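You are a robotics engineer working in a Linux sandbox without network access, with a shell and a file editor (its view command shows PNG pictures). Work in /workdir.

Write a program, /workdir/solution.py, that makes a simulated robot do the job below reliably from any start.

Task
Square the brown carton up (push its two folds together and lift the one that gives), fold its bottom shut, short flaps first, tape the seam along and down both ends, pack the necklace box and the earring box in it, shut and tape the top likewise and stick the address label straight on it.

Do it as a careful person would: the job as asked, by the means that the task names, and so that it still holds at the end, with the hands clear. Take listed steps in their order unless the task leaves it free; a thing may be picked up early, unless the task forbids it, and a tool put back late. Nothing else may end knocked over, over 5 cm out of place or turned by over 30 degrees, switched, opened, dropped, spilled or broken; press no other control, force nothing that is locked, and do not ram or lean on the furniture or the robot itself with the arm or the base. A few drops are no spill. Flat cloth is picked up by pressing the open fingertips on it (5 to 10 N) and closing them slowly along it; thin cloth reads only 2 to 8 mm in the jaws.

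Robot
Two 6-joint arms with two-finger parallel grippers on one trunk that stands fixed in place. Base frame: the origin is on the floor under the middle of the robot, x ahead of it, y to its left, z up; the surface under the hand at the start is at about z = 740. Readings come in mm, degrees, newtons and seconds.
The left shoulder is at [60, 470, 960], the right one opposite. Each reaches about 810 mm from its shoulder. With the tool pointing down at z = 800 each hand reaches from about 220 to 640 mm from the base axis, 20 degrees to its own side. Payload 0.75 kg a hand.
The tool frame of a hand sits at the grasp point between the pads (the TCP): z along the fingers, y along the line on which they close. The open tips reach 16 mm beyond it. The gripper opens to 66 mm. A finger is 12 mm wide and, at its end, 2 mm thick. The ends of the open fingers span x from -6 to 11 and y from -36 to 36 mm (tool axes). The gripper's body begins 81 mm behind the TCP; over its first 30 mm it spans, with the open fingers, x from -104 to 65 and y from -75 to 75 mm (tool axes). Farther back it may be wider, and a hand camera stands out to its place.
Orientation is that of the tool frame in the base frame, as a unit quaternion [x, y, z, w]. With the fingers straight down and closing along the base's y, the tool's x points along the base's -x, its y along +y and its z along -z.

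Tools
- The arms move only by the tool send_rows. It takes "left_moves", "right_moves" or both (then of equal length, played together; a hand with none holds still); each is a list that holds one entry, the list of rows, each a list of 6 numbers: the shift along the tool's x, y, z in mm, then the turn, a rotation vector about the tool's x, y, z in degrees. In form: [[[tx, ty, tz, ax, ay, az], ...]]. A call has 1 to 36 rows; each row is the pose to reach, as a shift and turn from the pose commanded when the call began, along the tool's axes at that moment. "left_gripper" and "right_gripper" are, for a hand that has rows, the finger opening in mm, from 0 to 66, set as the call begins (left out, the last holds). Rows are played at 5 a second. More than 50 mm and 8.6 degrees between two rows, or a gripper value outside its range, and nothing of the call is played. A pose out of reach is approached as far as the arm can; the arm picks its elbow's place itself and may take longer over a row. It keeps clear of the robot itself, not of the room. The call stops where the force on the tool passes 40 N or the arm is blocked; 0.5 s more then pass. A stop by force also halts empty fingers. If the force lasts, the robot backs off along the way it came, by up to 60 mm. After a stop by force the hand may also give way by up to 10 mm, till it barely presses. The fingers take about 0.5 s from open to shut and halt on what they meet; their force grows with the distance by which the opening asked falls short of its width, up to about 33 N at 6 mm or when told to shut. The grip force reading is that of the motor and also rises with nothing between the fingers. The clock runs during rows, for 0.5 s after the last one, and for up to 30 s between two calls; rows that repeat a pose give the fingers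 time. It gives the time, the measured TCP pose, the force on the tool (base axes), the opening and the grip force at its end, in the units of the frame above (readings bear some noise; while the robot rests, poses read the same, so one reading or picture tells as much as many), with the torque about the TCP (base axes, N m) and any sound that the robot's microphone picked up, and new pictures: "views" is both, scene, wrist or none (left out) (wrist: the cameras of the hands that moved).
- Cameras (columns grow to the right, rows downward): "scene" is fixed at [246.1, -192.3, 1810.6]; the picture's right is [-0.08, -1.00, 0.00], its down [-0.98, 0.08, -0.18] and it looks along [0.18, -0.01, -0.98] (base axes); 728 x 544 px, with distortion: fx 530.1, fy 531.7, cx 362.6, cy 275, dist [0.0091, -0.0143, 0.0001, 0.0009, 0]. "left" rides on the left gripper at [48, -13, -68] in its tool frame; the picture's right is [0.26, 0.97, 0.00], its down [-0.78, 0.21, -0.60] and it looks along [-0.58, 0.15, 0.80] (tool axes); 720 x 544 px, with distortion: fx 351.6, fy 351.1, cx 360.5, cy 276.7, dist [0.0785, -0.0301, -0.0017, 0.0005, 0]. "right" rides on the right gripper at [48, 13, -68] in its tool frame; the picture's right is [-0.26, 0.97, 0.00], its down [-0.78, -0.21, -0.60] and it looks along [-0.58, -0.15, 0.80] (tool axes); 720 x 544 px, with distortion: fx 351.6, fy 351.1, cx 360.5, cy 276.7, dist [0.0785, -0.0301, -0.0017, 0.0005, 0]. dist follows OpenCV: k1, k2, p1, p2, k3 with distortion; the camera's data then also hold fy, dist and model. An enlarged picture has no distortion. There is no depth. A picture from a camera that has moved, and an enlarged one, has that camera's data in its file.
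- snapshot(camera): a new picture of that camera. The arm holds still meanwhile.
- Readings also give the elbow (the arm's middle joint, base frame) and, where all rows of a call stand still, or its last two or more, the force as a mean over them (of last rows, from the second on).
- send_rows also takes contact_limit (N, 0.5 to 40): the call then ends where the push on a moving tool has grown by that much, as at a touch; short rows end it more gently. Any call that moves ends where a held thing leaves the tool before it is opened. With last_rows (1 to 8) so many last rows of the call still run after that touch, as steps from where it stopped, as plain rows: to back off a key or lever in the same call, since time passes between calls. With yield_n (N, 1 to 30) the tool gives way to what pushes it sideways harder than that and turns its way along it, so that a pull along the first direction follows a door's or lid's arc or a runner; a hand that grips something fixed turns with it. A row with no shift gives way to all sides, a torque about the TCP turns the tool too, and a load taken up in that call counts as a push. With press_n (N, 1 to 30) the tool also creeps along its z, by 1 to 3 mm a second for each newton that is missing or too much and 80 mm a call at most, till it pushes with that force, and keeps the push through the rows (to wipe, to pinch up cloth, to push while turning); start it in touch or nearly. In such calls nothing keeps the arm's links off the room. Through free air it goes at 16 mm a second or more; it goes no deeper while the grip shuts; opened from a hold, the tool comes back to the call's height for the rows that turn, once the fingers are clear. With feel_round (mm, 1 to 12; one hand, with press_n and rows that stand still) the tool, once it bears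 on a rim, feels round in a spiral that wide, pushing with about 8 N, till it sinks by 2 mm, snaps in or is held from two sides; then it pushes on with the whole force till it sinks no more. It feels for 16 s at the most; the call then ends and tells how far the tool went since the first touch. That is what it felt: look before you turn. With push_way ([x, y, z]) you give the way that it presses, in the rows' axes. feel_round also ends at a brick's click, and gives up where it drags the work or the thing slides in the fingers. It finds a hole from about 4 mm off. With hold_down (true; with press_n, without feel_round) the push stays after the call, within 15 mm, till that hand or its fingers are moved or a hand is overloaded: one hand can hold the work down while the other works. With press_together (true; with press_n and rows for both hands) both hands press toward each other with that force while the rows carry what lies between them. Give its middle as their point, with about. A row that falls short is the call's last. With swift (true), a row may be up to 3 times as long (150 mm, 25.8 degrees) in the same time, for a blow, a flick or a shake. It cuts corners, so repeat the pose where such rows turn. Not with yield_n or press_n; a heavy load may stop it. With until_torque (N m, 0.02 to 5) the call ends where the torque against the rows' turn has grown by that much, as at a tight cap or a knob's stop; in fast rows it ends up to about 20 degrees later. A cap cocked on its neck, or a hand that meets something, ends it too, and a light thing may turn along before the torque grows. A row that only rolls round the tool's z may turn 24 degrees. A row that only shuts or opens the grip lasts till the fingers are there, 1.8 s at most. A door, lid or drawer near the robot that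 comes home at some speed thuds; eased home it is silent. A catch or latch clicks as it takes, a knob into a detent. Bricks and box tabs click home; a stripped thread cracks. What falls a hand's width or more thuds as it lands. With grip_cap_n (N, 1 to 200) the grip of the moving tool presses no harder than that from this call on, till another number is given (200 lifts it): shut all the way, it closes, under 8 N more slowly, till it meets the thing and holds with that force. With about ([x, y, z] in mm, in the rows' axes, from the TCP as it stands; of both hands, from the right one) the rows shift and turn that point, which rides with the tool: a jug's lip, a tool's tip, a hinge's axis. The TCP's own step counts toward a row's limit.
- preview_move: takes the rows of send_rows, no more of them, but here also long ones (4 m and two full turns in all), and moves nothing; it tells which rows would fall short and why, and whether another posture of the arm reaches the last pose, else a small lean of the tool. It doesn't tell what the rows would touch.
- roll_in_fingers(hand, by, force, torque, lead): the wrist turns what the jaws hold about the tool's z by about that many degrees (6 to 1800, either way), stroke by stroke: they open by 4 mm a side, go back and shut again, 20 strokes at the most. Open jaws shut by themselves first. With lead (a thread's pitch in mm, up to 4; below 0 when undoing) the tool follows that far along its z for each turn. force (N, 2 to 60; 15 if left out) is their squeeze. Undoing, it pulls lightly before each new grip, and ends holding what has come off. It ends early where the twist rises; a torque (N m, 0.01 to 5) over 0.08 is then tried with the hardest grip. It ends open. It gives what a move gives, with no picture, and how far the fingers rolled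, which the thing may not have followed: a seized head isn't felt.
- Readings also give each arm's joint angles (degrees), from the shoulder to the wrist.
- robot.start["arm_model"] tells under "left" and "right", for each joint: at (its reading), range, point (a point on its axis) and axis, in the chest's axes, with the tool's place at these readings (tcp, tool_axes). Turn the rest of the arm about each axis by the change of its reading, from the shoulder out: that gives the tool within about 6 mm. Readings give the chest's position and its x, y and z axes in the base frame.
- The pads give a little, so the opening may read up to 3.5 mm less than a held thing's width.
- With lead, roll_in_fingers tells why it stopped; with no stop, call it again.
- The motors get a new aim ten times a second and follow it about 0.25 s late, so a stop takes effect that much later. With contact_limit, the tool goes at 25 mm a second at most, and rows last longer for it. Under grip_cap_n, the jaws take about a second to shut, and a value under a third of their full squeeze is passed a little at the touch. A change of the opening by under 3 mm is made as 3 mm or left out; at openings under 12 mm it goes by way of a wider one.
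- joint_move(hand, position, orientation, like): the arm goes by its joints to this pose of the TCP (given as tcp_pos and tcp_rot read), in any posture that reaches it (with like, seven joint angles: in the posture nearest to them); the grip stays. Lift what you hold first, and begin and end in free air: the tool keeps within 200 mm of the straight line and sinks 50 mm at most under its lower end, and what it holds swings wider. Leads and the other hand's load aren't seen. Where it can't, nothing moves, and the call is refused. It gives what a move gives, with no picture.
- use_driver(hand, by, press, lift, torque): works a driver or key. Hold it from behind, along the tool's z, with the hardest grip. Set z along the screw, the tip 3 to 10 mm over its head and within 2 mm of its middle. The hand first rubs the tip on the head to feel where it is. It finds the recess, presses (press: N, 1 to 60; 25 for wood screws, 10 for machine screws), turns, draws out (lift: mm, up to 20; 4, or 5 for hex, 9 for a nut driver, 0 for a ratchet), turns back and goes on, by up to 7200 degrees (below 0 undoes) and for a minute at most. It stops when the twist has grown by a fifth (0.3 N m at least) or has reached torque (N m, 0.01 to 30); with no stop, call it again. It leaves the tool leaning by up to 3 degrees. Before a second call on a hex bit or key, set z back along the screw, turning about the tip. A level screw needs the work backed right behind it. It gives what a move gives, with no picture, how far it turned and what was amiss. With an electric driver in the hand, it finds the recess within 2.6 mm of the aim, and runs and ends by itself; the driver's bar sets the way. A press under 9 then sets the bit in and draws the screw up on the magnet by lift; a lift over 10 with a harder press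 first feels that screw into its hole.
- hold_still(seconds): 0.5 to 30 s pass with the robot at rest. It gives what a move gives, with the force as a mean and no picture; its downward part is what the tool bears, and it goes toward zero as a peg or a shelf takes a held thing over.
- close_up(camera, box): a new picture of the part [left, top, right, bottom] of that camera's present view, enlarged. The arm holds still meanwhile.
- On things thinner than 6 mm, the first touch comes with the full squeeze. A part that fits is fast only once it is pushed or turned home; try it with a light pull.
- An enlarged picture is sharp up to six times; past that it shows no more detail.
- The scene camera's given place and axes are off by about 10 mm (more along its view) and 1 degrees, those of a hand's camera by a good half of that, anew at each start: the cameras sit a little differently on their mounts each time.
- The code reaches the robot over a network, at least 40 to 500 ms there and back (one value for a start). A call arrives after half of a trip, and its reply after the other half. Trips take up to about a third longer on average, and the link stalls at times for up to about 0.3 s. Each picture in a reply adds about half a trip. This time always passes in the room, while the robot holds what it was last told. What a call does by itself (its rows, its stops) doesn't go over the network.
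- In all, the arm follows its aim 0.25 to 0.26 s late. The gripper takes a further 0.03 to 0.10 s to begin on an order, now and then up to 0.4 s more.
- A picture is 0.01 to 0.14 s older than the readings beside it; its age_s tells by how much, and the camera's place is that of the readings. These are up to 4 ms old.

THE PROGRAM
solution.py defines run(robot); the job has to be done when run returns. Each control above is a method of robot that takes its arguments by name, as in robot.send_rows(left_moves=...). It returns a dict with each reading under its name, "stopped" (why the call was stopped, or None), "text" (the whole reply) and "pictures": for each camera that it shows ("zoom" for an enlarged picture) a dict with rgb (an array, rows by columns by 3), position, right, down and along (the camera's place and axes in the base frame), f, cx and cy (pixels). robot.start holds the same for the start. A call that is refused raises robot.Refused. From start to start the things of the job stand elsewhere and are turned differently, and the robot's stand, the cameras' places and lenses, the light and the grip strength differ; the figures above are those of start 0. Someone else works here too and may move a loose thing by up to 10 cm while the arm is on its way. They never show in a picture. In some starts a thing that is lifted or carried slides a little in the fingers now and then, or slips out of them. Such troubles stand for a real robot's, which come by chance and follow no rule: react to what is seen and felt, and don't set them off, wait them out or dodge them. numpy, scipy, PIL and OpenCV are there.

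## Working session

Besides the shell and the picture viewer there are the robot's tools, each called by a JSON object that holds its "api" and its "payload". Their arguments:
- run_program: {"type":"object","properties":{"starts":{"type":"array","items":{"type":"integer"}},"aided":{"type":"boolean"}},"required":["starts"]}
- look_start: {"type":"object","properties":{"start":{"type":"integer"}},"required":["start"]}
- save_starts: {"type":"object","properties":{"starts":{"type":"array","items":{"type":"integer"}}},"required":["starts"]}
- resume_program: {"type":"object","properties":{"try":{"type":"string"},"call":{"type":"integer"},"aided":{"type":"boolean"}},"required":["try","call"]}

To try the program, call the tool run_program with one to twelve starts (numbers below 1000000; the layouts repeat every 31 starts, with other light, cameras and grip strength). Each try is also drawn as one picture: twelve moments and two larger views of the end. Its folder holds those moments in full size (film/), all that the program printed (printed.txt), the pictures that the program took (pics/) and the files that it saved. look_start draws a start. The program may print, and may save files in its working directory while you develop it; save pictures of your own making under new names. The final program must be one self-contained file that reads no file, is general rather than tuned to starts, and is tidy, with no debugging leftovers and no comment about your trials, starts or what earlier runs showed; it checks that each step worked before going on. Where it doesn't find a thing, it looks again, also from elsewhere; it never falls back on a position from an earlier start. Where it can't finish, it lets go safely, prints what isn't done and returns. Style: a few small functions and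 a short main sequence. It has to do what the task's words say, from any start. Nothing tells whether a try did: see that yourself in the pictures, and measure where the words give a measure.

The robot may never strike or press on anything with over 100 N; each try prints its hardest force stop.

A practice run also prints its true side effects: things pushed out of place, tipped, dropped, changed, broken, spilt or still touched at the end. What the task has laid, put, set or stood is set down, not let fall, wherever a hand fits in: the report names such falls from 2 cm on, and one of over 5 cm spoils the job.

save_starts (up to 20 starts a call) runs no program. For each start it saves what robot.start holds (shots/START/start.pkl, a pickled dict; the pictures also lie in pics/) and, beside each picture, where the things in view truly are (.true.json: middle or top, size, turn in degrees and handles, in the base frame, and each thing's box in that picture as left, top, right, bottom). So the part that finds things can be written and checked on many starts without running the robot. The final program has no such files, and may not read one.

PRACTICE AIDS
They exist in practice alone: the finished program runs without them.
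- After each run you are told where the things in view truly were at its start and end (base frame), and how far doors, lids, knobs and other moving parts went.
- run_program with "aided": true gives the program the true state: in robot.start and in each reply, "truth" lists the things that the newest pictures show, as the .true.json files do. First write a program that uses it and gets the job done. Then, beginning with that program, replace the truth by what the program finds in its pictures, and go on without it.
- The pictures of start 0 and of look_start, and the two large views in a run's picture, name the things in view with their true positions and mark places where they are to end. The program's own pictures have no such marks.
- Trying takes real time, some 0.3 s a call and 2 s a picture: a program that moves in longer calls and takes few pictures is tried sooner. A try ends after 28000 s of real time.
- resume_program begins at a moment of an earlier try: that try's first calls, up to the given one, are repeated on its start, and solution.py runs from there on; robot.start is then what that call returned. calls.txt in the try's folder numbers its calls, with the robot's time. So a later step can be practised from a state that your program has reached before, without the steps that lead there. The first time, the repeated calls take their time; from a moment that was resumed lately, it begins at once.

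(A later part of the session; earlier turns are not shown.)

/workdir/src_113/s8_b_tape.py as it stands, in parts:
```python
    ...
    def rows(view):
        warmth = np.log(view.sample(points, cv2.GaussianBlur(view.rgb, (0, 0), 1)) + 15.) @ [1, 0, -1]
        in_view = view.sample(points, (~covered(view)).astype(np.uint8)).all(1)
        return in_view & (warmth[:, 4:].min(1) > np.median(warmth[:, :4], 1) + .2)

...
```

View /workdir/pics/s1.png

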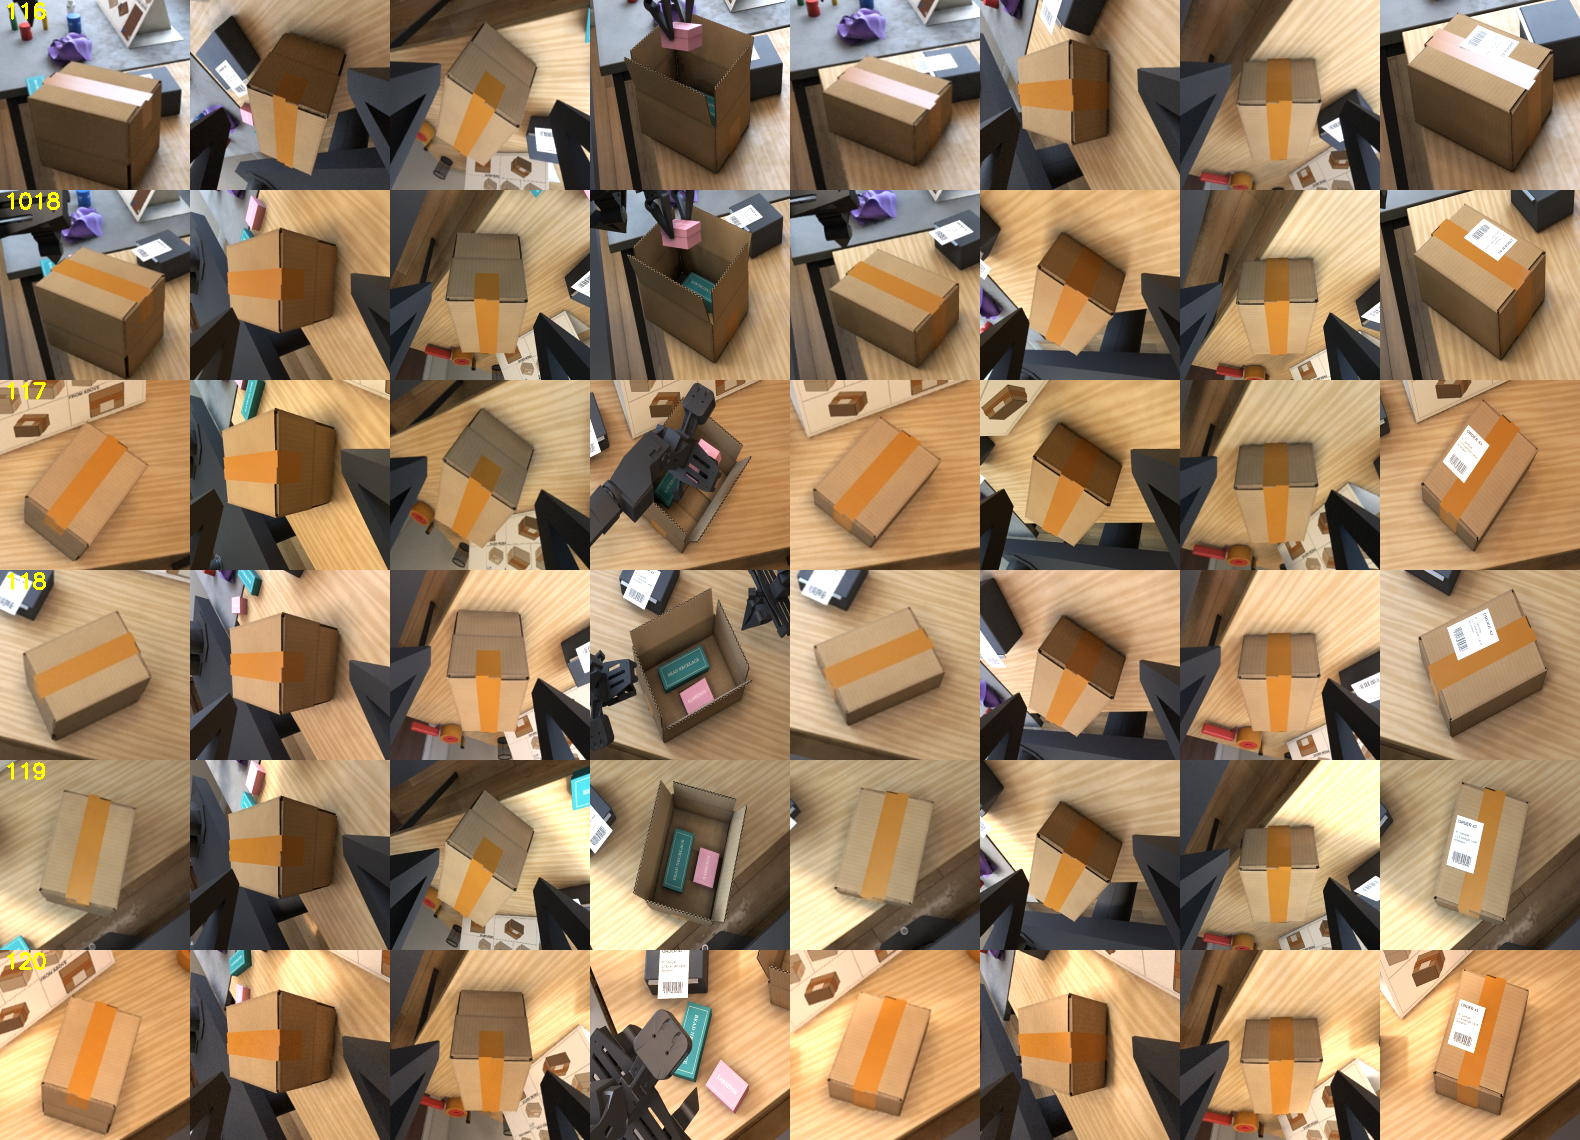

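View /workdir/pics/s2.png

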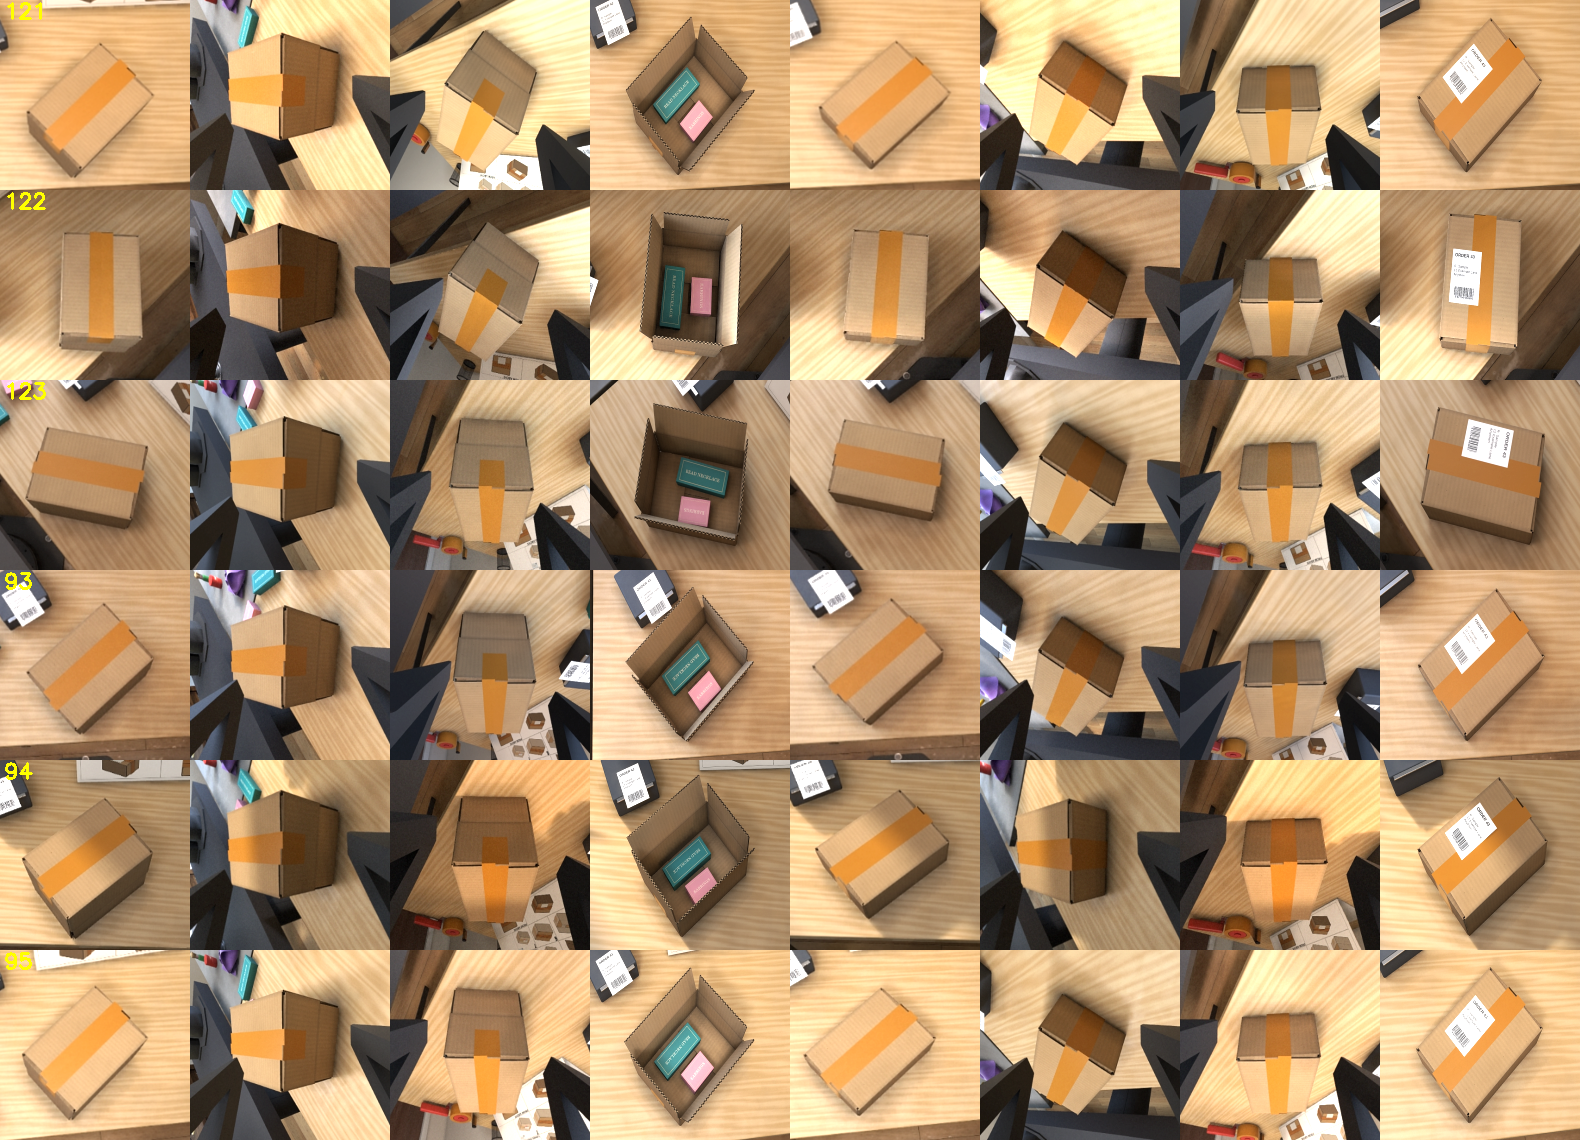

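```bash
cd /workdir && cat > dev/packcheck.py <<'EOF'
import sys,glob,cv2,json,numpy as np
def pics(d): return sorted(glob.glob(d+'/pics/*.png'),key=lambda f:(int(f.split('/')[-1].split('_')[0]),f))
kind=lambda f:f.split('_')[-1][:-4]
run=sys.argv[1]; rows=[]
for s in sys.argv[2:]:
    d=f'/workdir/runs/{run}_start{s}'; P=pics(d); K=[kind(f) for f in P]
    checks=[i for i in range(len(P)-4) if K[i:i+5]==['scene','left','right','right','left']]
    z=lambda i:json.load(open(P[i+3][:-4]+'.json'))['position'][2]
    bottom=[i for i in checks if z(i)>z(checks[0])-30][-1]; top=checks[-1]
    cand=[]
    for i in range(bottom+5,top):
        if K[i]=='scene': continue
        im=cv2.imread(P[i]); hsv=cv2.cvtColor(im,cv2.COLOR_BGR2HSV)
        teal=((abs(hsv[...,0]-90.)<15)&(hsv[...,1]>70)).mean(); pink=((hsv[...,0]>150)&(hsv[...,1]>35)&(hsv[...,2]>70)).mean()
        if min(teal,pink)>0.0012: cand.append(i)
    cand=cand[-6:]; cells=[]
    for i in cand:
        im=cv2.convertScaleAbs(cv2.resize(cv2.imread(P[i]),(260,220),interpolation=cv2.INTER_AREA),alpha=1.3)
        cv2.putText(im,f"{s}:{P[i].split('/')[-1][:-4]}",(4,18),0,.55,(0,255,255),2); cells.append(im)
    while len(cells)<6: cells.append(np.zeros((220,260,3),np.uint8))
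    rows.append(np.hstack(cells))
cv2.imwrite('/workdir/pics/a.png',np.vstack(rows))
EOF
python3 dev/packcheck.py 113 116 1018 117 120; ls runs/113_start120; cat runs/113_start120/printed.txt | tail -20
```

```text
calls.txt
film
film.png
pics
printed.txt
solution.py
Trying again: the necklace box has moved.
The carton is packed, taped and labelled.
```

View /workdir/pics/a.png

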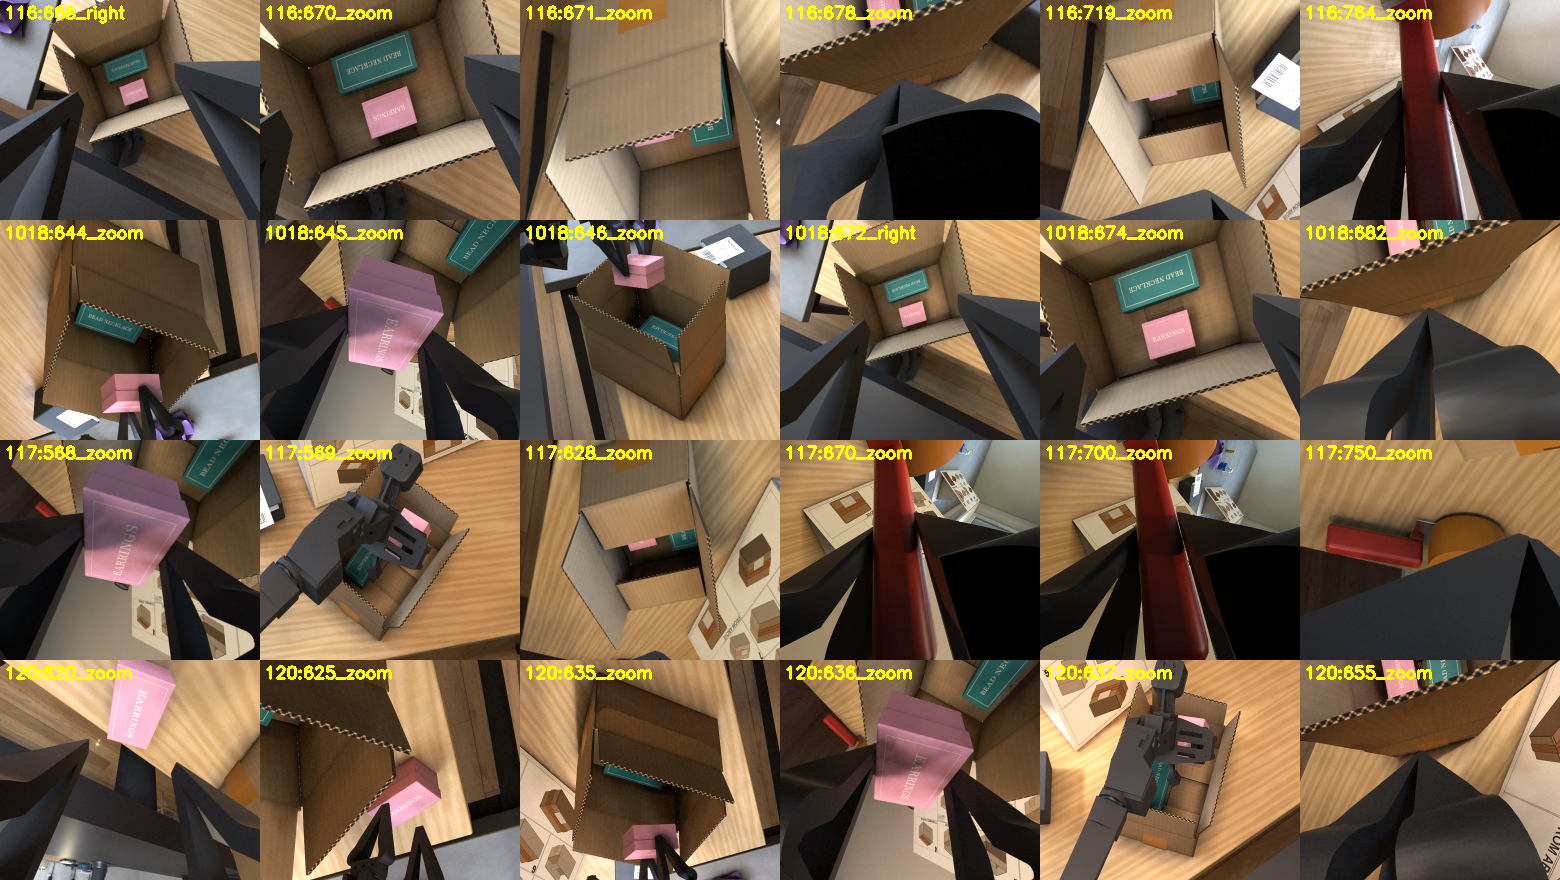

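{"api": "run_program", "payload": {"starts": [96,97,98,99,100,101,102,103,104,139,141,145]}}

```text
start 96: the program ran to its end; ended at 1787 s after 904 calls; force stops 0; side effects: none; picture: runs/114_start96/film.png
truly, at the start (base frame, mm): brown carton middle [462.0, -119.0, 742.0], turned -68.0 degrees; necklace box middle [415.0, 78.0, 755.0], turned -114.0 degrees; brown carton inside top [421.0, -136.0, 818.0], turned -68.0 degrees; earring box middle [337.0, 200.0, 757.0], turned -150.0 degrees; address label middle [602.0, 91.0, 815.0], turned -80.0 degrees; brown carton left bottom flap middle [372.0, -123.0, 748.0], turned to 0.0 degrees (shut 90.0, open 0.0); brown carton front bottom flap middle [380.0, -152.0, 742.0], turned to 0.0 degrees (shut 90.0, open 0.0); brown carton left wall middle [451.0, -91.0, 748.0], turned to 2.0 degrees (shut 90.0, open 0.0); duster middle [386.0, 402.0, 760.0], its own corners [[372.0, 421.0, 741.0], [335.0, 330.0, 746.0], [440.0, 340.0, 741.0], [442.0, 512.0, 741.0]], 18% lying open; brown carton back bottom flap middle [435.0, -291.0, 751.0], turned to 0.0 degrees (shut 90.0, open 0.0); brown carton left top flap middle [530.0, -60.0, 748.0], turned to 0.0 degrees (shut 90.0, open 0.0); brown carton back wall middle [518.0, -259.0, 751.0], turned to 178.0 degrees (shut 90.0, open 0.0); label feeder middle [639.0, 98.0, 777.0], turned -80.0 degrees; brown carton front top flap middle [545.0, -86.0, 742.0], turned to 0.0 degrees (shut 90.0, open 0.0); brown carton back top flap middle [600.0, -226.0, 751.0], turned to 0.0 degrees (shut 90.0, open 0.0)
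truly, at the end (base frame, mm): brown carton middle [437.0, 17.0, 792.0], turned -53.0 degrees; address label middle [405.0, -4.0, 845.0], turned -142.0 degrees
truly, parts that move: brown carton left bottom flap turns from 90 (shut) to 0 (open) degrees: 0 at the start, 0 to 159.5 on the way, 89.7 at the end; brown carton front bottom flap turns from 90 (shut) to 0 (open) degrees: 0 at the start, -2.3 to 90.5 on the way, 90 at the end; brown carton left wall turns from 90 (shut) to 0 (open) degrees: 2 at the start, 2 to 135 on the way, 87.8 at the end; brown carton back bottom flap turns from 90 (shut) to 0 (open) degrees: 0 at the start, -3.7 to 90.4 on the way, 90 at the end; brown carton left top flap turns from 90 (shut) to 0 (open) degrees: 0 at the start, 0 to 160.5 on the way, 97.6 at the end; brown carton back wall turns from 90 (shut) to 0 (open) degrees: 178 at the start, 45 to 178 on the way, 92.2 at the end; brown carton front top flap turns from 90 (shut) to 0 (open) degrees: 0 at the start, -37.5 to 90.6 on the way, 90.5 at the end; brown carton back top flap turns from 90 (shut) to 0 (open) degrees: 0 at the start, -39 to 90.4 on the way, 90.3 at the end
Trying again: stopped in row 7 (right hand): the held thing left the tool.
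The carton is packed, taped and labelled.

start 97: the program ran to its end; ended at 1643 s after 799 calls; force stops 0; side effects: none; picture: runs/114_start97/film.png
truly, at the start (base frame, mm): brown carton middle [374.0, -121.0, 742.0], turned -64.0 degrees; necklace box middle [346.0, 95.0, 755.0], turned -117.0 degrees; brown carton inside top [335.0, -141.0, 818.0], turned -64.0 degrees; earring box middle [353.0, 212.0, 757.0], turned 83.0 degrees; address label middle [524.0, 168.0, 815.0], turned -75.0 degrees; label feeder middle [561.0, 179.0, 777.0], turned -75.0 degrees; brown carton left bottom flap middle [285.0, -132.0, 748.0], turned to 0.0 degrees (shut 90.0, open 0.0); brown carton left wall middle [361.0, -94.0, 748.0], turned to 2.0 degrees (shut 90.0, open 0.0); brown carton front bottom flap middle [295.0, -161.0, 742.0], turned to 0.0 degrees (shut 90.0, open 0.0); brown carton left top flap middle [437.0, -56.0, 748.0], turned to 0.0 degrees (shut 90.0, open 0.0); brown carton front top flap middle [454.0, -82.0, 742.0], turned to 0.0 degrees (shut 90.0, open 0.0); brown carton back bottom flap middle [362.0, -295.0, 751.0], turned to 0.0 degrees (shut 90.0, open 0.0); brown carton back wall middle [441.0, -255.0, 751.0], turned to 178.0 degrees (shut 90.0, open 0.0); brown carton back top flap middle [521.0, -216.0, 751.0], turned to 0.0 degrees (shut 90.0, open 0.0); duster middle [386.0, 452.0, 760.0], its own corners [[372.0, 471.0, 741.0], [335.0, 380.0, 746.0], [440.0, 390.0, 741.0], [442.0, 562.0, 741.0]], 18% lying open
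truly, at the end (base frame, mm): brown carton middle [449.0, -1.0, 792.0], turned -51.0 degrees; address label middle [418.0, -26.0, 845.0], turned -141.0 degrees
truly, parts that move: brown carton left bottom flap turns from 90 (shut) to 0 (open) degrees: 0 at the start, 0 to 161.9 on the way, 89.7 at the end; brown carton left wall turns from 90 (shut) to 0 (open) degrees: 2 at the start, 2 to 135 on the way, 87.8 at the end; brown carton front bottom flap turns from 90 (shut) to 0 (open) degrees: 0 at the start, -2.4 to 90.4 on the way, 90 at the end; brown carton left top flap turns from 90 (shut) to 0 (open) degrees: 0 at the start, 0 to 143.9 on the way, 90 at the end; brown carton front top flap turns from 90 (shut) to 0 (open) degrees: 0 at the start, -37.7 to 90.3 on the way, 90.3 at the end; brown carton back bottom flap turns from 90 (shut) to 0 (open) degrees: 0 at the start, -3.1 to 90.4 on the way, 90 at the end; brown carton back wall turns from 90 (shut) to 0 (open) degrees: 178 at the start, 45 to 178 on the way, 92.2 at the end; brown carton back top flap turns from 90 (shut) to 0 (open) degrees: 0 at the start, -37.5 to 90.3 on the way, 90.2 at the end
The carton is packed, taped and labelled.

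start 98: the program ran to its end; ended at 1663 s after 816 calls; force stops 0; side effects: none; picture: runs/114_start98/film.png
truly, at the start (base frame, mm): brown carton middle [398.0, -178.0, 742.0], turned -6.0 degrees; necklace box middle [366.0, 75.0, 755.0], turned -66.0 degrees; brown carton inside top [394.0, -222.0, 818.0], turned -6.0 degrees; earring box middle [459.0, 254.0, 757.0], turned 141.0 degrees; address label middle [482.0, 121.0, 815.0], turned -94.0 degrees; brown carton left bottom flap middle [360.0, -259.0, 748.0], turned to 0.0 degrees (shut 90.0, open 0.0); brown carton left wall middle [368.0, -175.0, 748.0], turned to 2.0 degrees (shut 90.0, open 0.0); brown carton front bottom flap middle [389.0, -266.0, 742.0], turned to 0.0 degrees (shut 90.0, open 0.0); brown carton back wall middle [547.0, -193.0, 751.0], turned to 178.0 degrees (shut 90.0, open 0.0); brown carton back bottom flap middle [538.0, -282.0, 751.0], turned to 0.0 degrees (shut 90.0, open 0.0); label feeder middle [520.0, 118.0, 777.0], turned -94.0 degrees; brown carton left top flap middle [377.0, -90.0, 748.0], turned to 0.0 degrees (shut 90.0, open 0.0); brown carton front top flap middle [408.0, -89.0, 742.0], turned to 0.0 degrees (shut 90.0, open 0.0); brown carton back top flap middle [557.0, -105.0, 751.0], turned to 0.0 degrees (shut 90.0, open 0.0); red tape gun middle [543.0, -518.0, 769.0], turned 5.0 degrees; carton leaflet middle [784.0, -94.0, 873.0], turned -93.0 degrees
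truly, at the end (base frame, mm): brown carton middle [470.0, -8.0, 792.0], turned -51.0 degrees; address label middle [439.0, -30.0, 845.0], turned -140.0 degrees
truly, parts that move: brown carton left bottom flap turns from 90 (shut) to 0 (open) degrees: 0 at the start, 0 to 158.9 on the way, 89.7 at the end; brown carton left wall turns from 90 (shut) to 0 (open) degrees: 2 at the start, 2 to 135 on the way, 87.6 at the end; brown carton front bottom flap turns from 90 (shut) to 0 (open) degrees: 0 at the start, -2.3 to 90.5 on the way, 90 at the end; brown carton back wall turns from 90 (shut) to 0 (open) degrees: 178 at the start, 45 to 178 on the way, 92.4 at the end; brown carton back bottom flap turns from 90 (shut) to 0 (open) degrees: 0 at the start, -4.1 to 90.6 on the way, 90 at the end; brown carton left top flap turns from 90 (shut) to 0 (open) degrees: 0 at the start, 0 to 160.9 on the way, 97.8 at the end; brown carton front top flap turns from 90 (shut) to 0 (open) degrees: 0 at the start, -40.5 to 90.5 on the way, 90.5 at the end; brown carton back top flap turns from 90 (shut) to 0 (open) degrees: 0 at the start, -38 to 90.4 on the way, 90.3 at the end
The carton is packed, taped and labelled.

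start 99: the program ran to its end; ended at 1678 s after 804 calls; force stops 0; side effects: none; picture: runs/114_start99/film.png
truly, at the start (base frame, mm): brown carton middle [396.0, -50.0, 742.0], turned -96.0 degrees; necklace box middle [390.0, 144.0, 755.0], turned -115.0 degrees; brown carton inside top [352.0, -45.0, 818.0], turned -96.0 degrees; earring box middle [321.0, 291.0, 757.0], turned 157.0 degrees; address label middle [574.0, 155.0, 815.0], turned -82.0 degrees; brown carton left bottom flap middle [315.0, -11.0, 748.0], turned to 0.0 degrees (shut 90.0, open 0.0); brown carton left wall middle [399.0, -20.0, 748.0], turned to 2.0 degrees (shut 90.0, open 0.0); brown carton front bottom flap middle [308.0, -41.0, 742.0], turned to 0.0 degrees (shut 90.0, open 0.0); brown carton left top flap middle [484.0, -28.0, 748.0], turned to 0.0 degrees (shut 90.0, open 0.0); brown carton back bottom flap middle [292.0, -190.0, 751.0], turned to 0.0 degrees (shut 90.0, open 0.0); brown carton back wall middle [381.0, -199.0, 751.0], turned to 178.0 degrees (shut 90.0, open 0.0); brown carton front top flap middle [484.0, -59.0, 742.0], turned to 0.0 degrees (shut 90.0, open 0.0); brown carton back top flap middle [469.0, -208.0, 751.0], turned to 0.0 degrees (shut 90.0, open 0.0); label feeder middle [612.0, 161.0, 777.0], turned -82.0 degrees; duster middle [386.0, 452.0, 760.0], its own corners [[372.0, 471.0, 741.0], [335.0, 380.0, 746.0], [440.0, 390.0, 741.0], [442.0, 562.0, 741.0]], 18% lying open; carton leaflet middle [740.0, -142.0, 873.0], turned -95.0 degrees
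truly, at the end (base frame, mm): brown carton middle [457.0, 11.0, 792.0], turned -51.0 degrees; address label middle [428.0, -15.0, 845.0], turned -142.0 degrees
truly, parts that move: brown carton left bottom flap turns from 90 (shut) to 0 (open) degrees: 0 at the start, 0 to 157.9 on the way, 89.7 at the end; brown carton left wall turns from 90 (shut) to 0 (open) degrees: 2 at the start, 2 to 135 on the way, 88.7 at the end; brown carton front bottom flap turns from 90 (shut) to 0 (open) degrees: 0 at the start, -2.3 to 90.6 on the way, 90 at the end; brown carton left top flap turns from 90 (shut) to 0 (open) degrees: 0 at the start, -0.1 to 159.4 on the way, 96.6 at the end; brown carton back bottom flap turns from 90 (shut) to 0 (open) degrees: 0 at the start, -3 to 90.7 on the way, 90 at the end; brown carton back wall turns from 90 (shut) to 0 (open) degrees: 178 at the start, 45 to 178 on the way, 91.3 at the end; brown carton front top flap turns from 90 (shut) to 0 (open) degrees: 0 at the start, -37.3 to 90.6 on the way, 90.6 at the end; brown carton back top flap turns from 90 (shut) to 0 (open) degrees: 0 at the start, -39.2 to 90.5 on the way, 90.3 at the end
The carton is packed, taped and labelled.

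start 100: the program ran to its end; ended at 1802 s after 845 calls; force stops 0; side effects: none; picture: runs/114_start100/film.png
truly, at the start (base frame, mm): brown carton middle [415.0, -60.0, 742.0], turned -89.0 degrees; necklace box middle [366.0, 119.0, 755.0], turned -120.0 degrees; brown carton inside top [371.0, -61.0, 818.0], turned -89.0 degrees; earring box middle [341.0, 282.0, 757.0], turned -69.0 degrees; address label middle [501.0, 226.0, 815.0], turned -122.0 degrees; brown carton left bottom flap middle [330.0, -32.0, 748.0], turned to 0.0 degrees (shut 90.0, open 0.0); brown carton front bottom flap middle [327.0, -62.0, 742.0], turned to 0.0 degrees (shut 90.0, open 0.0); brown carton left wall middle [415.0, -30.0, 748.0], turned to 2.0 degrees (shut 90.0, open 0.0); brown carton back bottom flap middle [330.0, -212.0, 751.0], turned to 0.0 degrees (shut 90.0, open 0.0); label feeder middle [533.0, 206.0, 777.0], turned -122.0 degrees; brown carton back wall middle [419.0, -210.0, 751.0], turned to 178.0 degrees (shut 90.0, open 0.0); brown carton right bottom flap middle [335.0, -242.0, 744.0], turned to -0.0 degrees (shut 90.0, open 0.0); brown carton right wall middle [420.0, -240.0, 744.0], turned to 2.0 degrees (shut 90.0, open 0.0); brown carton left top flap middle [500.0, -28.0, 748.0], turned to 0.0 degrees (shut 90.0, open 0.0); brown carton front top flap middle [504.0, -58.0, 742.0], turned to 0.0 degrees (shut 90.0, open 0.0); brown carton back top flap middle [508.0, -208.0, 751.0], turned to 0.0 degrees (shut 90.0, open 0.0)
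truly, at the end (base frame, mm): brown carton middle [460.0, 9.0, 792.0], turned -51.0 degrees; address label middle [426.0, -17.0, 845.0], turned -141.0 degrees
truly, parts that move: brown carton left bottom flap turns from 90 (shut) to 0 (open) degrees: 0 at the start, 0 to 162.3 on the way, 89.7 at the end; brown carton front bottom flap turns from 90 (shut) to 0 (open) degrees: 0 at the start, -2.2 to 90.9 on the way, 90 at the end; brown carton left wall turns from 90 (shut) to 0 (open) degrees: 2 at the start, 2 to 135 on the way, 89 at the end; brown carton back bottom flap turns from 90 (shut) to 0 (open) degrees: 0 at the start, -3.9 to 90.9 on the way, 90 at the end; brown carton back wall turns from 90 (shut) to 0 (open) degrees: 178 at the start, 45 to 178 on the way, 91 at the end; brown carton right bottom flap turns from 90 (shut) to 0 (open) degrees: -0 at the start, -0 to 164 on the way, 89.7 at the end; brown carton right wall turns from 90 (shut) to 0 (open) degrees: 2 at the start, 2 to 135 on the way, 89 at the end; brown carton left top flap turns from 90 (shut) to 0 (open) degrees: 0 at the start, 0 to 162.7 on the way, 99 at the end
The carton is packed, taped and labelled.

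start 101: the program ran to its end; ended at 1730 s after 885 calls; force stops 1, the hardest at 40 N; side effects: none; picture: runs/114_start101/film.png
truly, at the start (base frame, mm): brown carton middle [429.0, -135.0, 742.0], turned -93.0 degrees; necklace box middle [293.0, 44.0, 755.0], turned 175.0 degrees; brown carton inside top [384.0, -133.0, 818.0], turned -93.0 degrees; earring box middle [383.0, 49.0, 757.0], turned -175.0 degrees; address label middle [477.0, 121.0, 815.0], turned -114.0 degrees; label feeder middle [511.0, 105.0, 777.0], turned -114.0 degrees; brown carton left bottom flap middle [346.0, -100.0, 748.0], turned to 0.0 degrees (shut 90.0, open 0.0); brown carton left wall middle [431.0, -105.0, 748.0], turned to 2.0 degrees (shut 90.0, open 0.0); brown carton front bottom flap middle [340.0, -130.0, 742.0], turned to 0.0 degrees (shut 90.0, open 0.0); brown carton left top flap middle [515.0, -111.0, 748.0], turned to 0.0 degrees (shut 90.0, open 0.0); brown carton back bottom flap middle [331.0, -280.0, 751.0], turned to 0.0 degrees (shut 90.0, open 0.0); brown carton front top flap middle [518.0, -141.0, 742.0], turned to 0.0 degrees (shut 90.0, open 0.0); duster middle [386.0, 402.0, 760.0], its own corners [[372.0, 421.0, 741.0], [335.0, 330.0, 746.0], [440.0, 340.0, 741.0], [442.0, 512.0, 741.0]], 18% lying open; brown carton back wall middle [420.0, -285.0, 751.0], turned to 178.0 degrees (shut 90.0, open 0.0); brown carton back top flap middle [508.0, -290.0, 751.0], turned to 0.0 degrees (shut 90.0, open 0.0)
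truly, at the end (base frame, mm): brown carton middle [451.0, -22.0, 792.0], turned -52.0 degrees; address label middle [419.0, -45.0, 845.0], turned -141.0 degrees
truly, parts that move: brown carton left bottom flap turns from 90 (shut) to 0 (open) degrees: 0 at the start, 0 to 162.5 on the way, 89.7 at the end; brown carton left wall turns from 90 (shut) to 0 (open) degrees: 2 at the start, 2 to 135 on the way, 87.6 at the end; brown carton front bottom flap turns from 90 (shut) to 0 (open) degrees: 0 at the start, -2.2 to 90.5 on the way, 90 at the end; brown carton left top flap turns from 90 (shut) to 0 (open) degrees: 0 at the start, -0.4 to 162.7 on the way, 99 at the end; brown carton back bottom flap turns from 90 (shut) to 0 (open) degrees: 0 at the start, -4.4 to 90.6 on the way, 90 at the end; brown carton front top flap turns from 90 (shut) to 0 (open) degrees: 0 at the start, -40 to 90.6 on the way, 90.5 at the end; brown carton back wall turns from 90 (shut) to 0 (open) degrees: 178 at the start, 45 to 178 on the way, 92.4 at the end; brown carton back top flap turns from 90 (shut) to 0 (open) degrees: 0 at the start, -38.7 to 90.4 on the way, 90.3 at the end
Trying again: stopped in row 12 (left hand): the force on the tool passed its limit at 40 N (the readings are from after the stop).
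The carton is packed, taped and labelled.

start 102: the program ran to its end; ended at 2150 s after 938 calls; force stops 0; side effects: none; picture: runs/114_start102/film.png
truly, at the start (base frame, mm): necklace box middle [382.0, 223.0, 755.0], turned 133.0 degrees; brown carton inside top [542.0, -147.0, 818.0], turned -143.0 degrees; earring box middle [421.0, 62.0, 757.0], turned -75.0 degrees; address label middle [602.0, 90.0, 815.0], turned -97.0 degrees; brown carton back wall middle [448.0, -272.0, 751.0], turned to 178.0 degrees (shut 90.0, open 0.0); brown carton back bottom flap middle [395.0, -200.0, 751.0], turned to 0.0 degrees (shut 90.0, open 0.0); brown carton back top flap middle [501.0, -343.0, 751.0], turned to 0.0 degrees (shut 90.0, open 0.0); brown carton front bottom flap middle [516.0, -111.0, 742.0], turned to 0.0 degrees (shut 90.0, open 0.0); brown carton left wall middle [593.0, -165.0, 748.0], turned to 2.0 degrees (shut 90.0, open 0.0); brown carton front top flap middle [622.0, -254.0, 742.0], turned to 0.0 degrees (shut 90.0, open 0.0); brown carton left bottom flap middle [542.0, -96.0, 748.0], turned to 0.0 degrees (shut 90.0, open 0.0); brown carton left top flap middle [643.0, -233.0, 748.0], turned to 0.0 degrees (shut 90.0, open 0.0); label feeder middle [640.0, 85.0, 777.0], turned -97.0 degrees; duster middle [436.0, 402.0, 760.0], its own corners [[422.0, 421.0, 741.0], [385.0, 330.0, 746.0], [490.0, 340.0, 741.0], [492.0, 512.0, 741.0]], 18% lying open; red tape gun middle [549.0, -541.0, 769.0], turned 9.0 degrees
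truly, at the end (base frame, mm): brown carton middle [443.0, 10.0, 792.0], turned -52.0 degrees; address label middle [413.0, -13.0, 846.0], turned -142.0 degrees
truly, parts that move: brown carton back wall turns from 90 (shut) to 0 (open) degrees: 178 at the start, 45 to 178 on the way, 91.1 at the end; brown carton back bottom flap turns from 90 (shut) to 0 (open) degrees: 0 at the start, -4.7 to 90.8 on the way, 90 at the end; brown carton back top flap turns from 90 (shut) to 0 (open) degrees: 0 at the start, -41.4 to 90.3 on the way, 90.2 at the end; brown carton front bottom flap turns from 90 (shut) to 0 (open) degrees: 0 at the start, -2.3 to 90.7 on the way, 90 at the end; brown carton left wall turns from 90 (shut) to 0 (open) degrees: 2 at the start, 2 to 135 on the way, 88.9 at the end; brown carton front top flap turns from 90 (shut) to 0 (open) degrees: 0 at the start, -37.1 to 90.3 on the way, 90.3 at the end; brown carton left bottom flap turns from 90 (shut) to 0 (open) degrees: 0 at the start, 0 to 160.2 on the way, 89.7 at the end; brown carton left top flap turns from 90 (shut) to 0 (open) degrees: 0 at the start, 0 to 144 on the way, 90 at the end
Trying again: the carton does not open.
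The carton is packed, taped and labelled.

start 103: the program ran to its end; ended at 1658 s after 822 calls; force stops 0; side effects: none; picture: runs/114_start103/film.png
truly, at the start (base frame, mm): brown carton middle [427.0, -13.0, 742.0], turned -81.0 degrees; necklace box middle [441.0, 190.0, 755.0], turned -86.0 degrees; brown carton inside top [383.0, -20.0, 818.0], turned -81.0 degrees; earring box middle [377.0, 291.0, 757.0], turned 92.0 degrees; address label middle [616.0, 221.0, 815.0], turned -117.0 degrees; brown carton left bottom flap middle [339.0, 4.0, 748.0], turned to 0.0 degrees (shut 90.0, open 0.0); brown carton front bottom flap middle [340.0, -27.0, 742.0], turned to 0.0 degrees (shut 90.0, open 0.0); brown carton left wall middle [423.0, 17.0, 748.0], turned to 2.0 degrees (shut 90.0, open 0.0); brown carton back bottom flap middle [362.0, -175.0, 751.0], turned to 0.0 degrees (shut 90.0, open 0.0); brown carton back wall middle [450.0, -161.0, 751.0], turned to 178.0 degrees (shut 90.0, open 0.0); brown carton left top flap middle [507.0, 29.0, 748.0], turned to 0.0 degrees (shut 90.0, open 0.0); brown carton front top flap middle [515.0, 0.0, 742.0], turned to 0.0 degrees (shut 90.0, open 0.0); brown carton back top flap middle [538.0, -148.0, 751.0], turned to 0.0 degrees (shut 90.0, open 0.0); label feeder middle [650.0, 204.0, 777.0], turned -117.0 degrees; duster middle [435.0, 502.0, 760.0], its own corners [[422.0, 521.0, 741.0], [384.0, 430.0, 746.0], [490.0, 441.0, 741.0], [491.0, 612.0, 741.0]], 18% lying open; carton leaflet middle [762.0, -143.0, 873.0], turned -103.0 degrees
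truly, at the end (base frame, mm): brown carton middle [462.0, 11.0, 792.0], turned -49.0 degrees; address label middle [434.0, -15.0, 846.0], turned -139.0 degrees
truly, parts that move: brown carton left bottom flap turns from 90 (shut) to 0 (open) degrees: 0 at the start, 0 to 162.3 on the way, 89.7 at the end; brown carton front bottom flap turns from 90 (shut) to 0 (open) degrees: 0 at the start, -2.1 to 90.5 on the way, 90 at the end; brown carton left wall turns from 90 (shut) to 0 (open) degrees: 2 at the start, 2 to 135 on the way, 87.5 at the end; brown carton back bottom flap turns from 90 (shut) to 0 (open) degrees: 0 at the start, -3.9 to 90.5 on the way, 90 at the end; brown carton back wall turns from 90 (shut) to 0 (open) degrees: 178 at the start, 45 to 178 on the way, 92.5 at the end; brown carton left top flap turns from 90 (shut) to 0 (open) degrees: 0 at the start, 0 to 144 on the way, 90 at the end; brown carton front top flap turns from 90 (shut) to 0 (open) degrees: 0 at the start, -36.7 to 90.3 on the way, 90.3 at the end; brown carton back top flap turns from 90 (shut) to 0 (open) degrees: 0 at the start, -38.5 to 90.3 on the way, 90.2 at the end
Trying again: stopped in row 5 (left hand): the held thing left the tool.
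Trying again: the earring box has moved.
The carton is packed, taped and labelled.

start 104: the program ran to its end; ended at 1591 s after 784 calls; force stops 0; side effects: none; picture: runs/114_start104/film.png
truly, at the start (base frame, mm): brown carton middle [473.0, -54.0, 742.0], turned -85.0 degrees; necklace box middle [465.0, 184.0, 755.0], turned 28.0 degrees; brown carton inside top [429.0, -58.0, 818.0], turned -85.0 degrees; earring box middle [421.0, 330.0, 757.0], turned 130.0 degrees; address label middle [646.0, 123.0, 815.0], turned -95.0 degrees; brown carton back bottom flap middle [399.0, -211.0, 751.0], turned to 0.0 degrees (shut 90.0, open 0.0); brown carton front bottom flap middle [385.0, -62.0, 742.0], turned to 0.0 degrees (shut 90.0, open 0.0); brown carton left bottom flap middle [386.0, -32.0, 748.0], turned to 0.0 degrees (shut 90.0, open 0.0); brown carton back wall middle [487.0, -203.0, 751.0], turned to 178.0 degrees (shut 90.0, open 0.0); brown carton left wall middle [470.0, -24.0, 748.0], turned to 2.0 degrees (shut 90.0, open 0.0); brown carton back top flap middle [576.0, -195.0, 751.0], turned to 0.0 degrees (shut 90.0, open 0.0); brown carton left top flap middle [555.0, -16.0, 748.0], turned to 0.0 degrees (shut 90.0, open 0.0); brown carton front top flap middle [562.0, -45.0, 742.0], turned to 0.0 degrees (shut 90.0, open 0.0); red tape gun middle [557.0, -363.0, 769.0], turned 8.0 degrees
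truly, at the end (base frame, mm): brown carton middle [472.0, 6.0, 792.0], turned -50.0 degrees; address label middle [443.0, -21.0, 845.0], turned -139.0 degrees
truly, parts that move: brown carton back bottom flap turns from 90 (shut) to 0 (open) degrees: 0 at the start, -2.8 to 90.6 on the way, 90 at the end; brown carton front bottom flap turns from 90 (shut) to 0 (open) degrees: 0 at the start, -2.2 to 90.5 on the way, 90 at the end; brown carton left bottom flap turns from 90 (shut) to 0 (open) degrees: 0 at the start, 0 to 158.1 on the way, 89.7 at the end; brown carton back wall turns from 90 (shut) to 0 (open) degrees: 178 at the start, 45 to 178 on the way, 92.3 at the end; brown carton left wall turns from 90 (shut) to 0 (open) degrees: 2 at the start, 2 to 135 on the way, 87.7 at the end; brown carton back top flap turns from 90 (shut) to 0 (open) degrees: 0 at the start, -37.4 to 90.4 on the way, 90.2 at the end; brown carton left top flap turns from 90 (shut) to 0 (open) degrees: 0 at the start, 0 to 157.5 on the way, 95.1 at the end; brown carton front top flap turns from 90 (shut) to 0 (open) degrees: 0 at the start, -39.5 to 90.5 on the way, 90.4 at the end
The carton is packed, taped and labelled.

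start 139: the program ran to its end; ended at 1572 s after 806 calls; force stops 0; side effects: none; picture: runs/114_start139/film.png
truly, at the start (base frame, mm): brown carton middle [401.0, -67.0, 742.0], turned -97.0 degrees; necklace box middle [377.0, 185.0, 755.0], turned -130.0 degrees; brown carton inside top [357.0, -62.0, 818.0], turned -97.0 degrees; earring box middle [332.0, 294.0, 757.0], turned 110.0 degrees; address label middle [520.0, 235.0, 815.0], turned -89.0 degrees; brown carton left bottom flap middle [321.0, -27.0, 748.0], turned to 0.0 degrees (shut 90.0, open 0.0); brown carton front bottom flap middle [313.0, -56.0, 742.0], turned to 0.0 degrees (shut 90.0, open 0.0); brown carton back bottom flap middle [294.0, -205.0, 751.0], turned to 0.0 degrees (shut 90.0, open 0.0); label feeder middle [558.0, 235.0, 777.0], turned -89.0 degrees; brown carton left wall middle [405.0, -37.0, 748.0], turned to 2.0 degrees (shut 90.0, open 0.0); brown carton back wall middle [382.0, -216.0, 751.0], turned to 178.0 degrees (shut 90.0, open 0.0); brown carton left top flap middle [489.0, -48.0, 748.0], turned to 0.0 degrees (shut 90.0, open 0.0); brown carton front top flap middle [489.0, -79.0, 742.0], turned to 0.0 degrees (shut 90.0, open 0.0); brown carton back top flap middle [470.0, -227.0, 751.0], turned to 0.0 degrees (shut 90.0, open 0.0); duster middle [336.0, 502.0, 760.0], its own corners [[322.0, 521.0, 741.0], [285.0, 430.0, 746.0], [390.0, 440.0, 741.0], [392.0, 612.0, 741.0]], 18% lying open
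truly, at the end (base frame, mm): brown carton middle [470.0, 16.0, 792.0], turned -51.0 degrees; address label middle [439.0, -8.0, 845.0], turned -142.0 degrees
truly, parts that move: brown carton left bottom flap turns from 90 (shut) to 0 (open) degrees: 0 at the start, 0 to 160.5 on the way, 89.7 at the end; brown carton front bottom flap turns from 90 (shut) to 0 (open) degrees: 0 at the start, -2.2 to 90.6 on the way, 90 at the end; brown carton back bottom flap turns from 90 (shut) to 0 (open) degrees: 0 at the start, -4.4 to 90.6 on the way, 90 at the end; brown carton left wall turns from 90 (shut) to 0 (open) degrees: 2 at the start, 2 to 135 on the way, 88.1 at the end; brown carton back wall turns from 90 (shut) to 0 (open) degrees: 178 at the start, 45 to 178 on the way, 91.9 at the end; brown carton left top flap turns from 90 (shut) to 0 (open) degrees: 0 at the start, 0 to 161.1 on the way, 95.7 at the end; brown carton front top flap turns from 90 (shut) to 0 (open) degrees: 0 at the start, -36.8 to 90.5 on the way, 90.4 at the end; brown carton back top flap turns from 90 (shut) to 0 (open) degrees: 0 at the start, -40.3 to 90.4 on the way, 90.3 at the end
The carton is packed, taped and labelled.

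start 141: the program ran to its end; ended at 2296 s after 979 calls; force stops 0; side effects: none; picture: runs/114_start141/film.png
truly, at the start (base frame, mm): brown carton middle [387.0, -117.0, 742.0], turned -78.0 degrees; necklace box middle [365.0, 91.0, 755.0], turned -97.0 degrees; brown carton inside top [343.0, -126.0, 818.0], turned -78.0 degrees; earring box middle [361.0, 182.0, 757.0], turned 154.0 degrees; address label middle [528.0, 178.0, 815.0], turned -67.0 degrees; brown carton back wall middle [418.0, -263.0, 751.0], turned to 178.0 degrees (shut 90.0, open 0.0); brown carton back bottom flap middle [331.0, -282.0, 751.0], turned to 0.0 degrees (shut 90.0, open 0.0); brown carton front bottom flap middle [300.0, -135.0, 742.0], turned to 0.0 degrees (shut 90.0, open 0.0); brown carton left wall middle [380.0, -87.0, 748.0], turned to 2.0 degrees (shut 90.0, open 0.0); brown carton left bottom flap middle [297.0, -105.0, 748.0], turned to 0.0 degrees (shut 90.0, open 0.0); brown carton back top flap middle [505.0, -245.0, 751.0], turned to 0.0 degrees (shut 90.0, open 0.0); brown carton front top flap middle [474.0, -98.0, 742.0], turned to 0.0 degrees (shut 90.0, open 0.0); brown carton left top flap middle [463.0, -69.0, 748.0], turned to 0.0 degrees (shut 90.0, open 0.0); red tape gun middle [483.0, -457.0, 769.0], turned 9.0 degrees; label feeder middle [563.0, 192.0, 777.0], turned -67.0 degrees; duster middle [386.0, 452.0, 760.0], its own corners [[372.0, 471.0, 741.0], [335.0, 380.0, 746.0], [440.0, 390.0, 741.0], [442.0, 562.0, 741.0]], 18% lying open
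truly, at the end (base frame, mm): brown carton middle [485.0, 9.0, 792.0], turned -53.0 degrees; address label middle [456.0, -14.0, 845.0], turned -142.0 degrees
truly, parts that move: brown carton back wall turns from 90 (shut) to 0 (open) degrees: 178 at the start, 45 to 178 on the way, 91.4 at the end; brown carton back bottom flap turns from 90 (shut) to 0 (open) degrees: 0 at the start, -4.1 to 90.7 on the way, 90 at the end; brown carton front bottom flap turns from 90 (shut) to 0 (open) degrees: 0 at the start, -2.2 to 90.7 on the way, 90 at the end; brown carton left wall turns from 90 (shut) to 0 (open) degrees: 2 at the start, 2 to 135 on the way, 88.6 at the end; brown carton left bottom flap turns from 90 (shut) to 0 (open) degrees: 0 at the start, 0 to 160.5 on the way, 89.7 at the end; brown carton back top flap turns from 90 (shut) to 0 (open) degrees: 0 at the start, -37.3 to 90.5 on the way, 90.4 at the end; brown carton front top flap turns from 90 (shut) to 0 (open) degrees: 0 at the start, -37.9 to 90.6 on the way, 90.5 at the end; brown carton left top flap turns from 90 (shut) to 0 (open) degrees: 0 at the start, 0 to 159.5 on the way, 96.9 at the end
Trying again: the carton does not open.
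Trying again: the carton does not open.
The carton is packed, taped and labelled.

start 145: the program ran to its end; ended at 2066 s after 906 calls; force stops 0; side effects: none; picture: runs/114_start145/film.png
truly, at the start (base frame, mm): brown carton middle [447.0, -250.0, 742.0], turned -85.0 degrees; necklace box middle [397.0, -26.0, 755.0], turned 73.0 degrees; brown carton inside top [403.0, -254.0, 818.0], turned -85.0 degrees; earring box middle [521.0, 131.0, 757.0], turned 166.0 degrees; address label middle [522.0, -11.0, 815.0], turned -103.0 degrees; brown carton back wall middle [462.0, -399.0, 751.0], turned to 178.0 degrees (shut 90.0, open 0.0); brown carton back bottom flap middle [373.0, -408.0, 751.0], turned to 0.0 degrees (shut 90.0, open 0.0); brown carton front bottom flap middle [359.0, -258.0, 742.0], turned to 0.0 degrees (shut 90.0, open 0.0); brown carton left wall middle [444.0, -220.0, 748.0], turned to 2.0 degrees (shut 90.0, open 0.0); brown carton back top flap middle [550.0, -391.0, 751.0], turned to 0.0 degrees (shut 90.0, open 0.0); brown carton left bottom flap middle [360.0, -228.0, 748.0], turned to 0.0 degrees (shut 90.0, open 0.0); brown carton front top flap middle [536.0, -242.0, 742.0], turned to 0.0 degrees (shut 90.0, open 0.0); brown carton left top flap middle [529.0, -212.0, 748.0], turned to 0.0 degrees (shut 90.0, open 0.0); red tape gun middle [542.0, -562.0, 769.0], turned 2.0 degrees; label feeder middle [559.0, -19.0, 777.0], turned -103.0 degrees; carton leaflet middle [817.0, -240.0, 873.0], turned -98.0 degrees
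truly, at the end (base frame, mm): brown carton middle [431.0, -80.0, 792.0], turned -53.0 degrees; address label middle [398.0, -103.0, 845.0], turned -143.0 degrees; brown carton back top flap middle [341.0, -153.0, 843.0], turned to 90.3 degrees (shut 90.0, open 0.0); brown carton right top flap middle [411.0, -184.0, 838.0], turned to 91.8 degrees (shut 90.0, open 0.0)
truly, parts that move: brown carton back wall turns from 90 (shut) to 0 (open) degrees: 178 at the start, 45 to 178 on the way, 91.8 at the end; brown carton back bottom flap turns from 90 (shut) to 0 (open) degrees: 0 at the start, -3.9 to 90.6 on the way, 90 at the end; brown carton front bottom flap turns from 90 (shut) to 0 (open) degrees: 0 at the start, -2.5 to 90.6 on the way, 90 at the end; brown carton left wall turns from 90 (shut) to 0 (open) degrees: 2 at the start, 2 to 135 on the way, 88.2 at the end; brown carton back top flap turns from 90 (shut) to 0 (open) degrees: 0 at the start, -38.5 to 90.4 on the way, 90.3 at the end; brown carton left bottom flap turns from 90 (shut) to 0 (open) degrees: 0 at the start, 0 to 161.6 on the way, 89.7 at the end; brown carton front top flap turns from 90 (shut) to 0 (open) degrees: 0 at the start, -37.9 to 90.6 on the way, 90.5 at the end; brown carton left top flap turns from 90 (shut) to 0 (open) degrees: 0 at the start, 0 to 160.4 on the way, 96.9 at the end
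Trying again: the necklace box has moved.
Trying again: stopped in row 3 (left hand): the held thing left the tool.
The carton is packed, taped and labelled.
```

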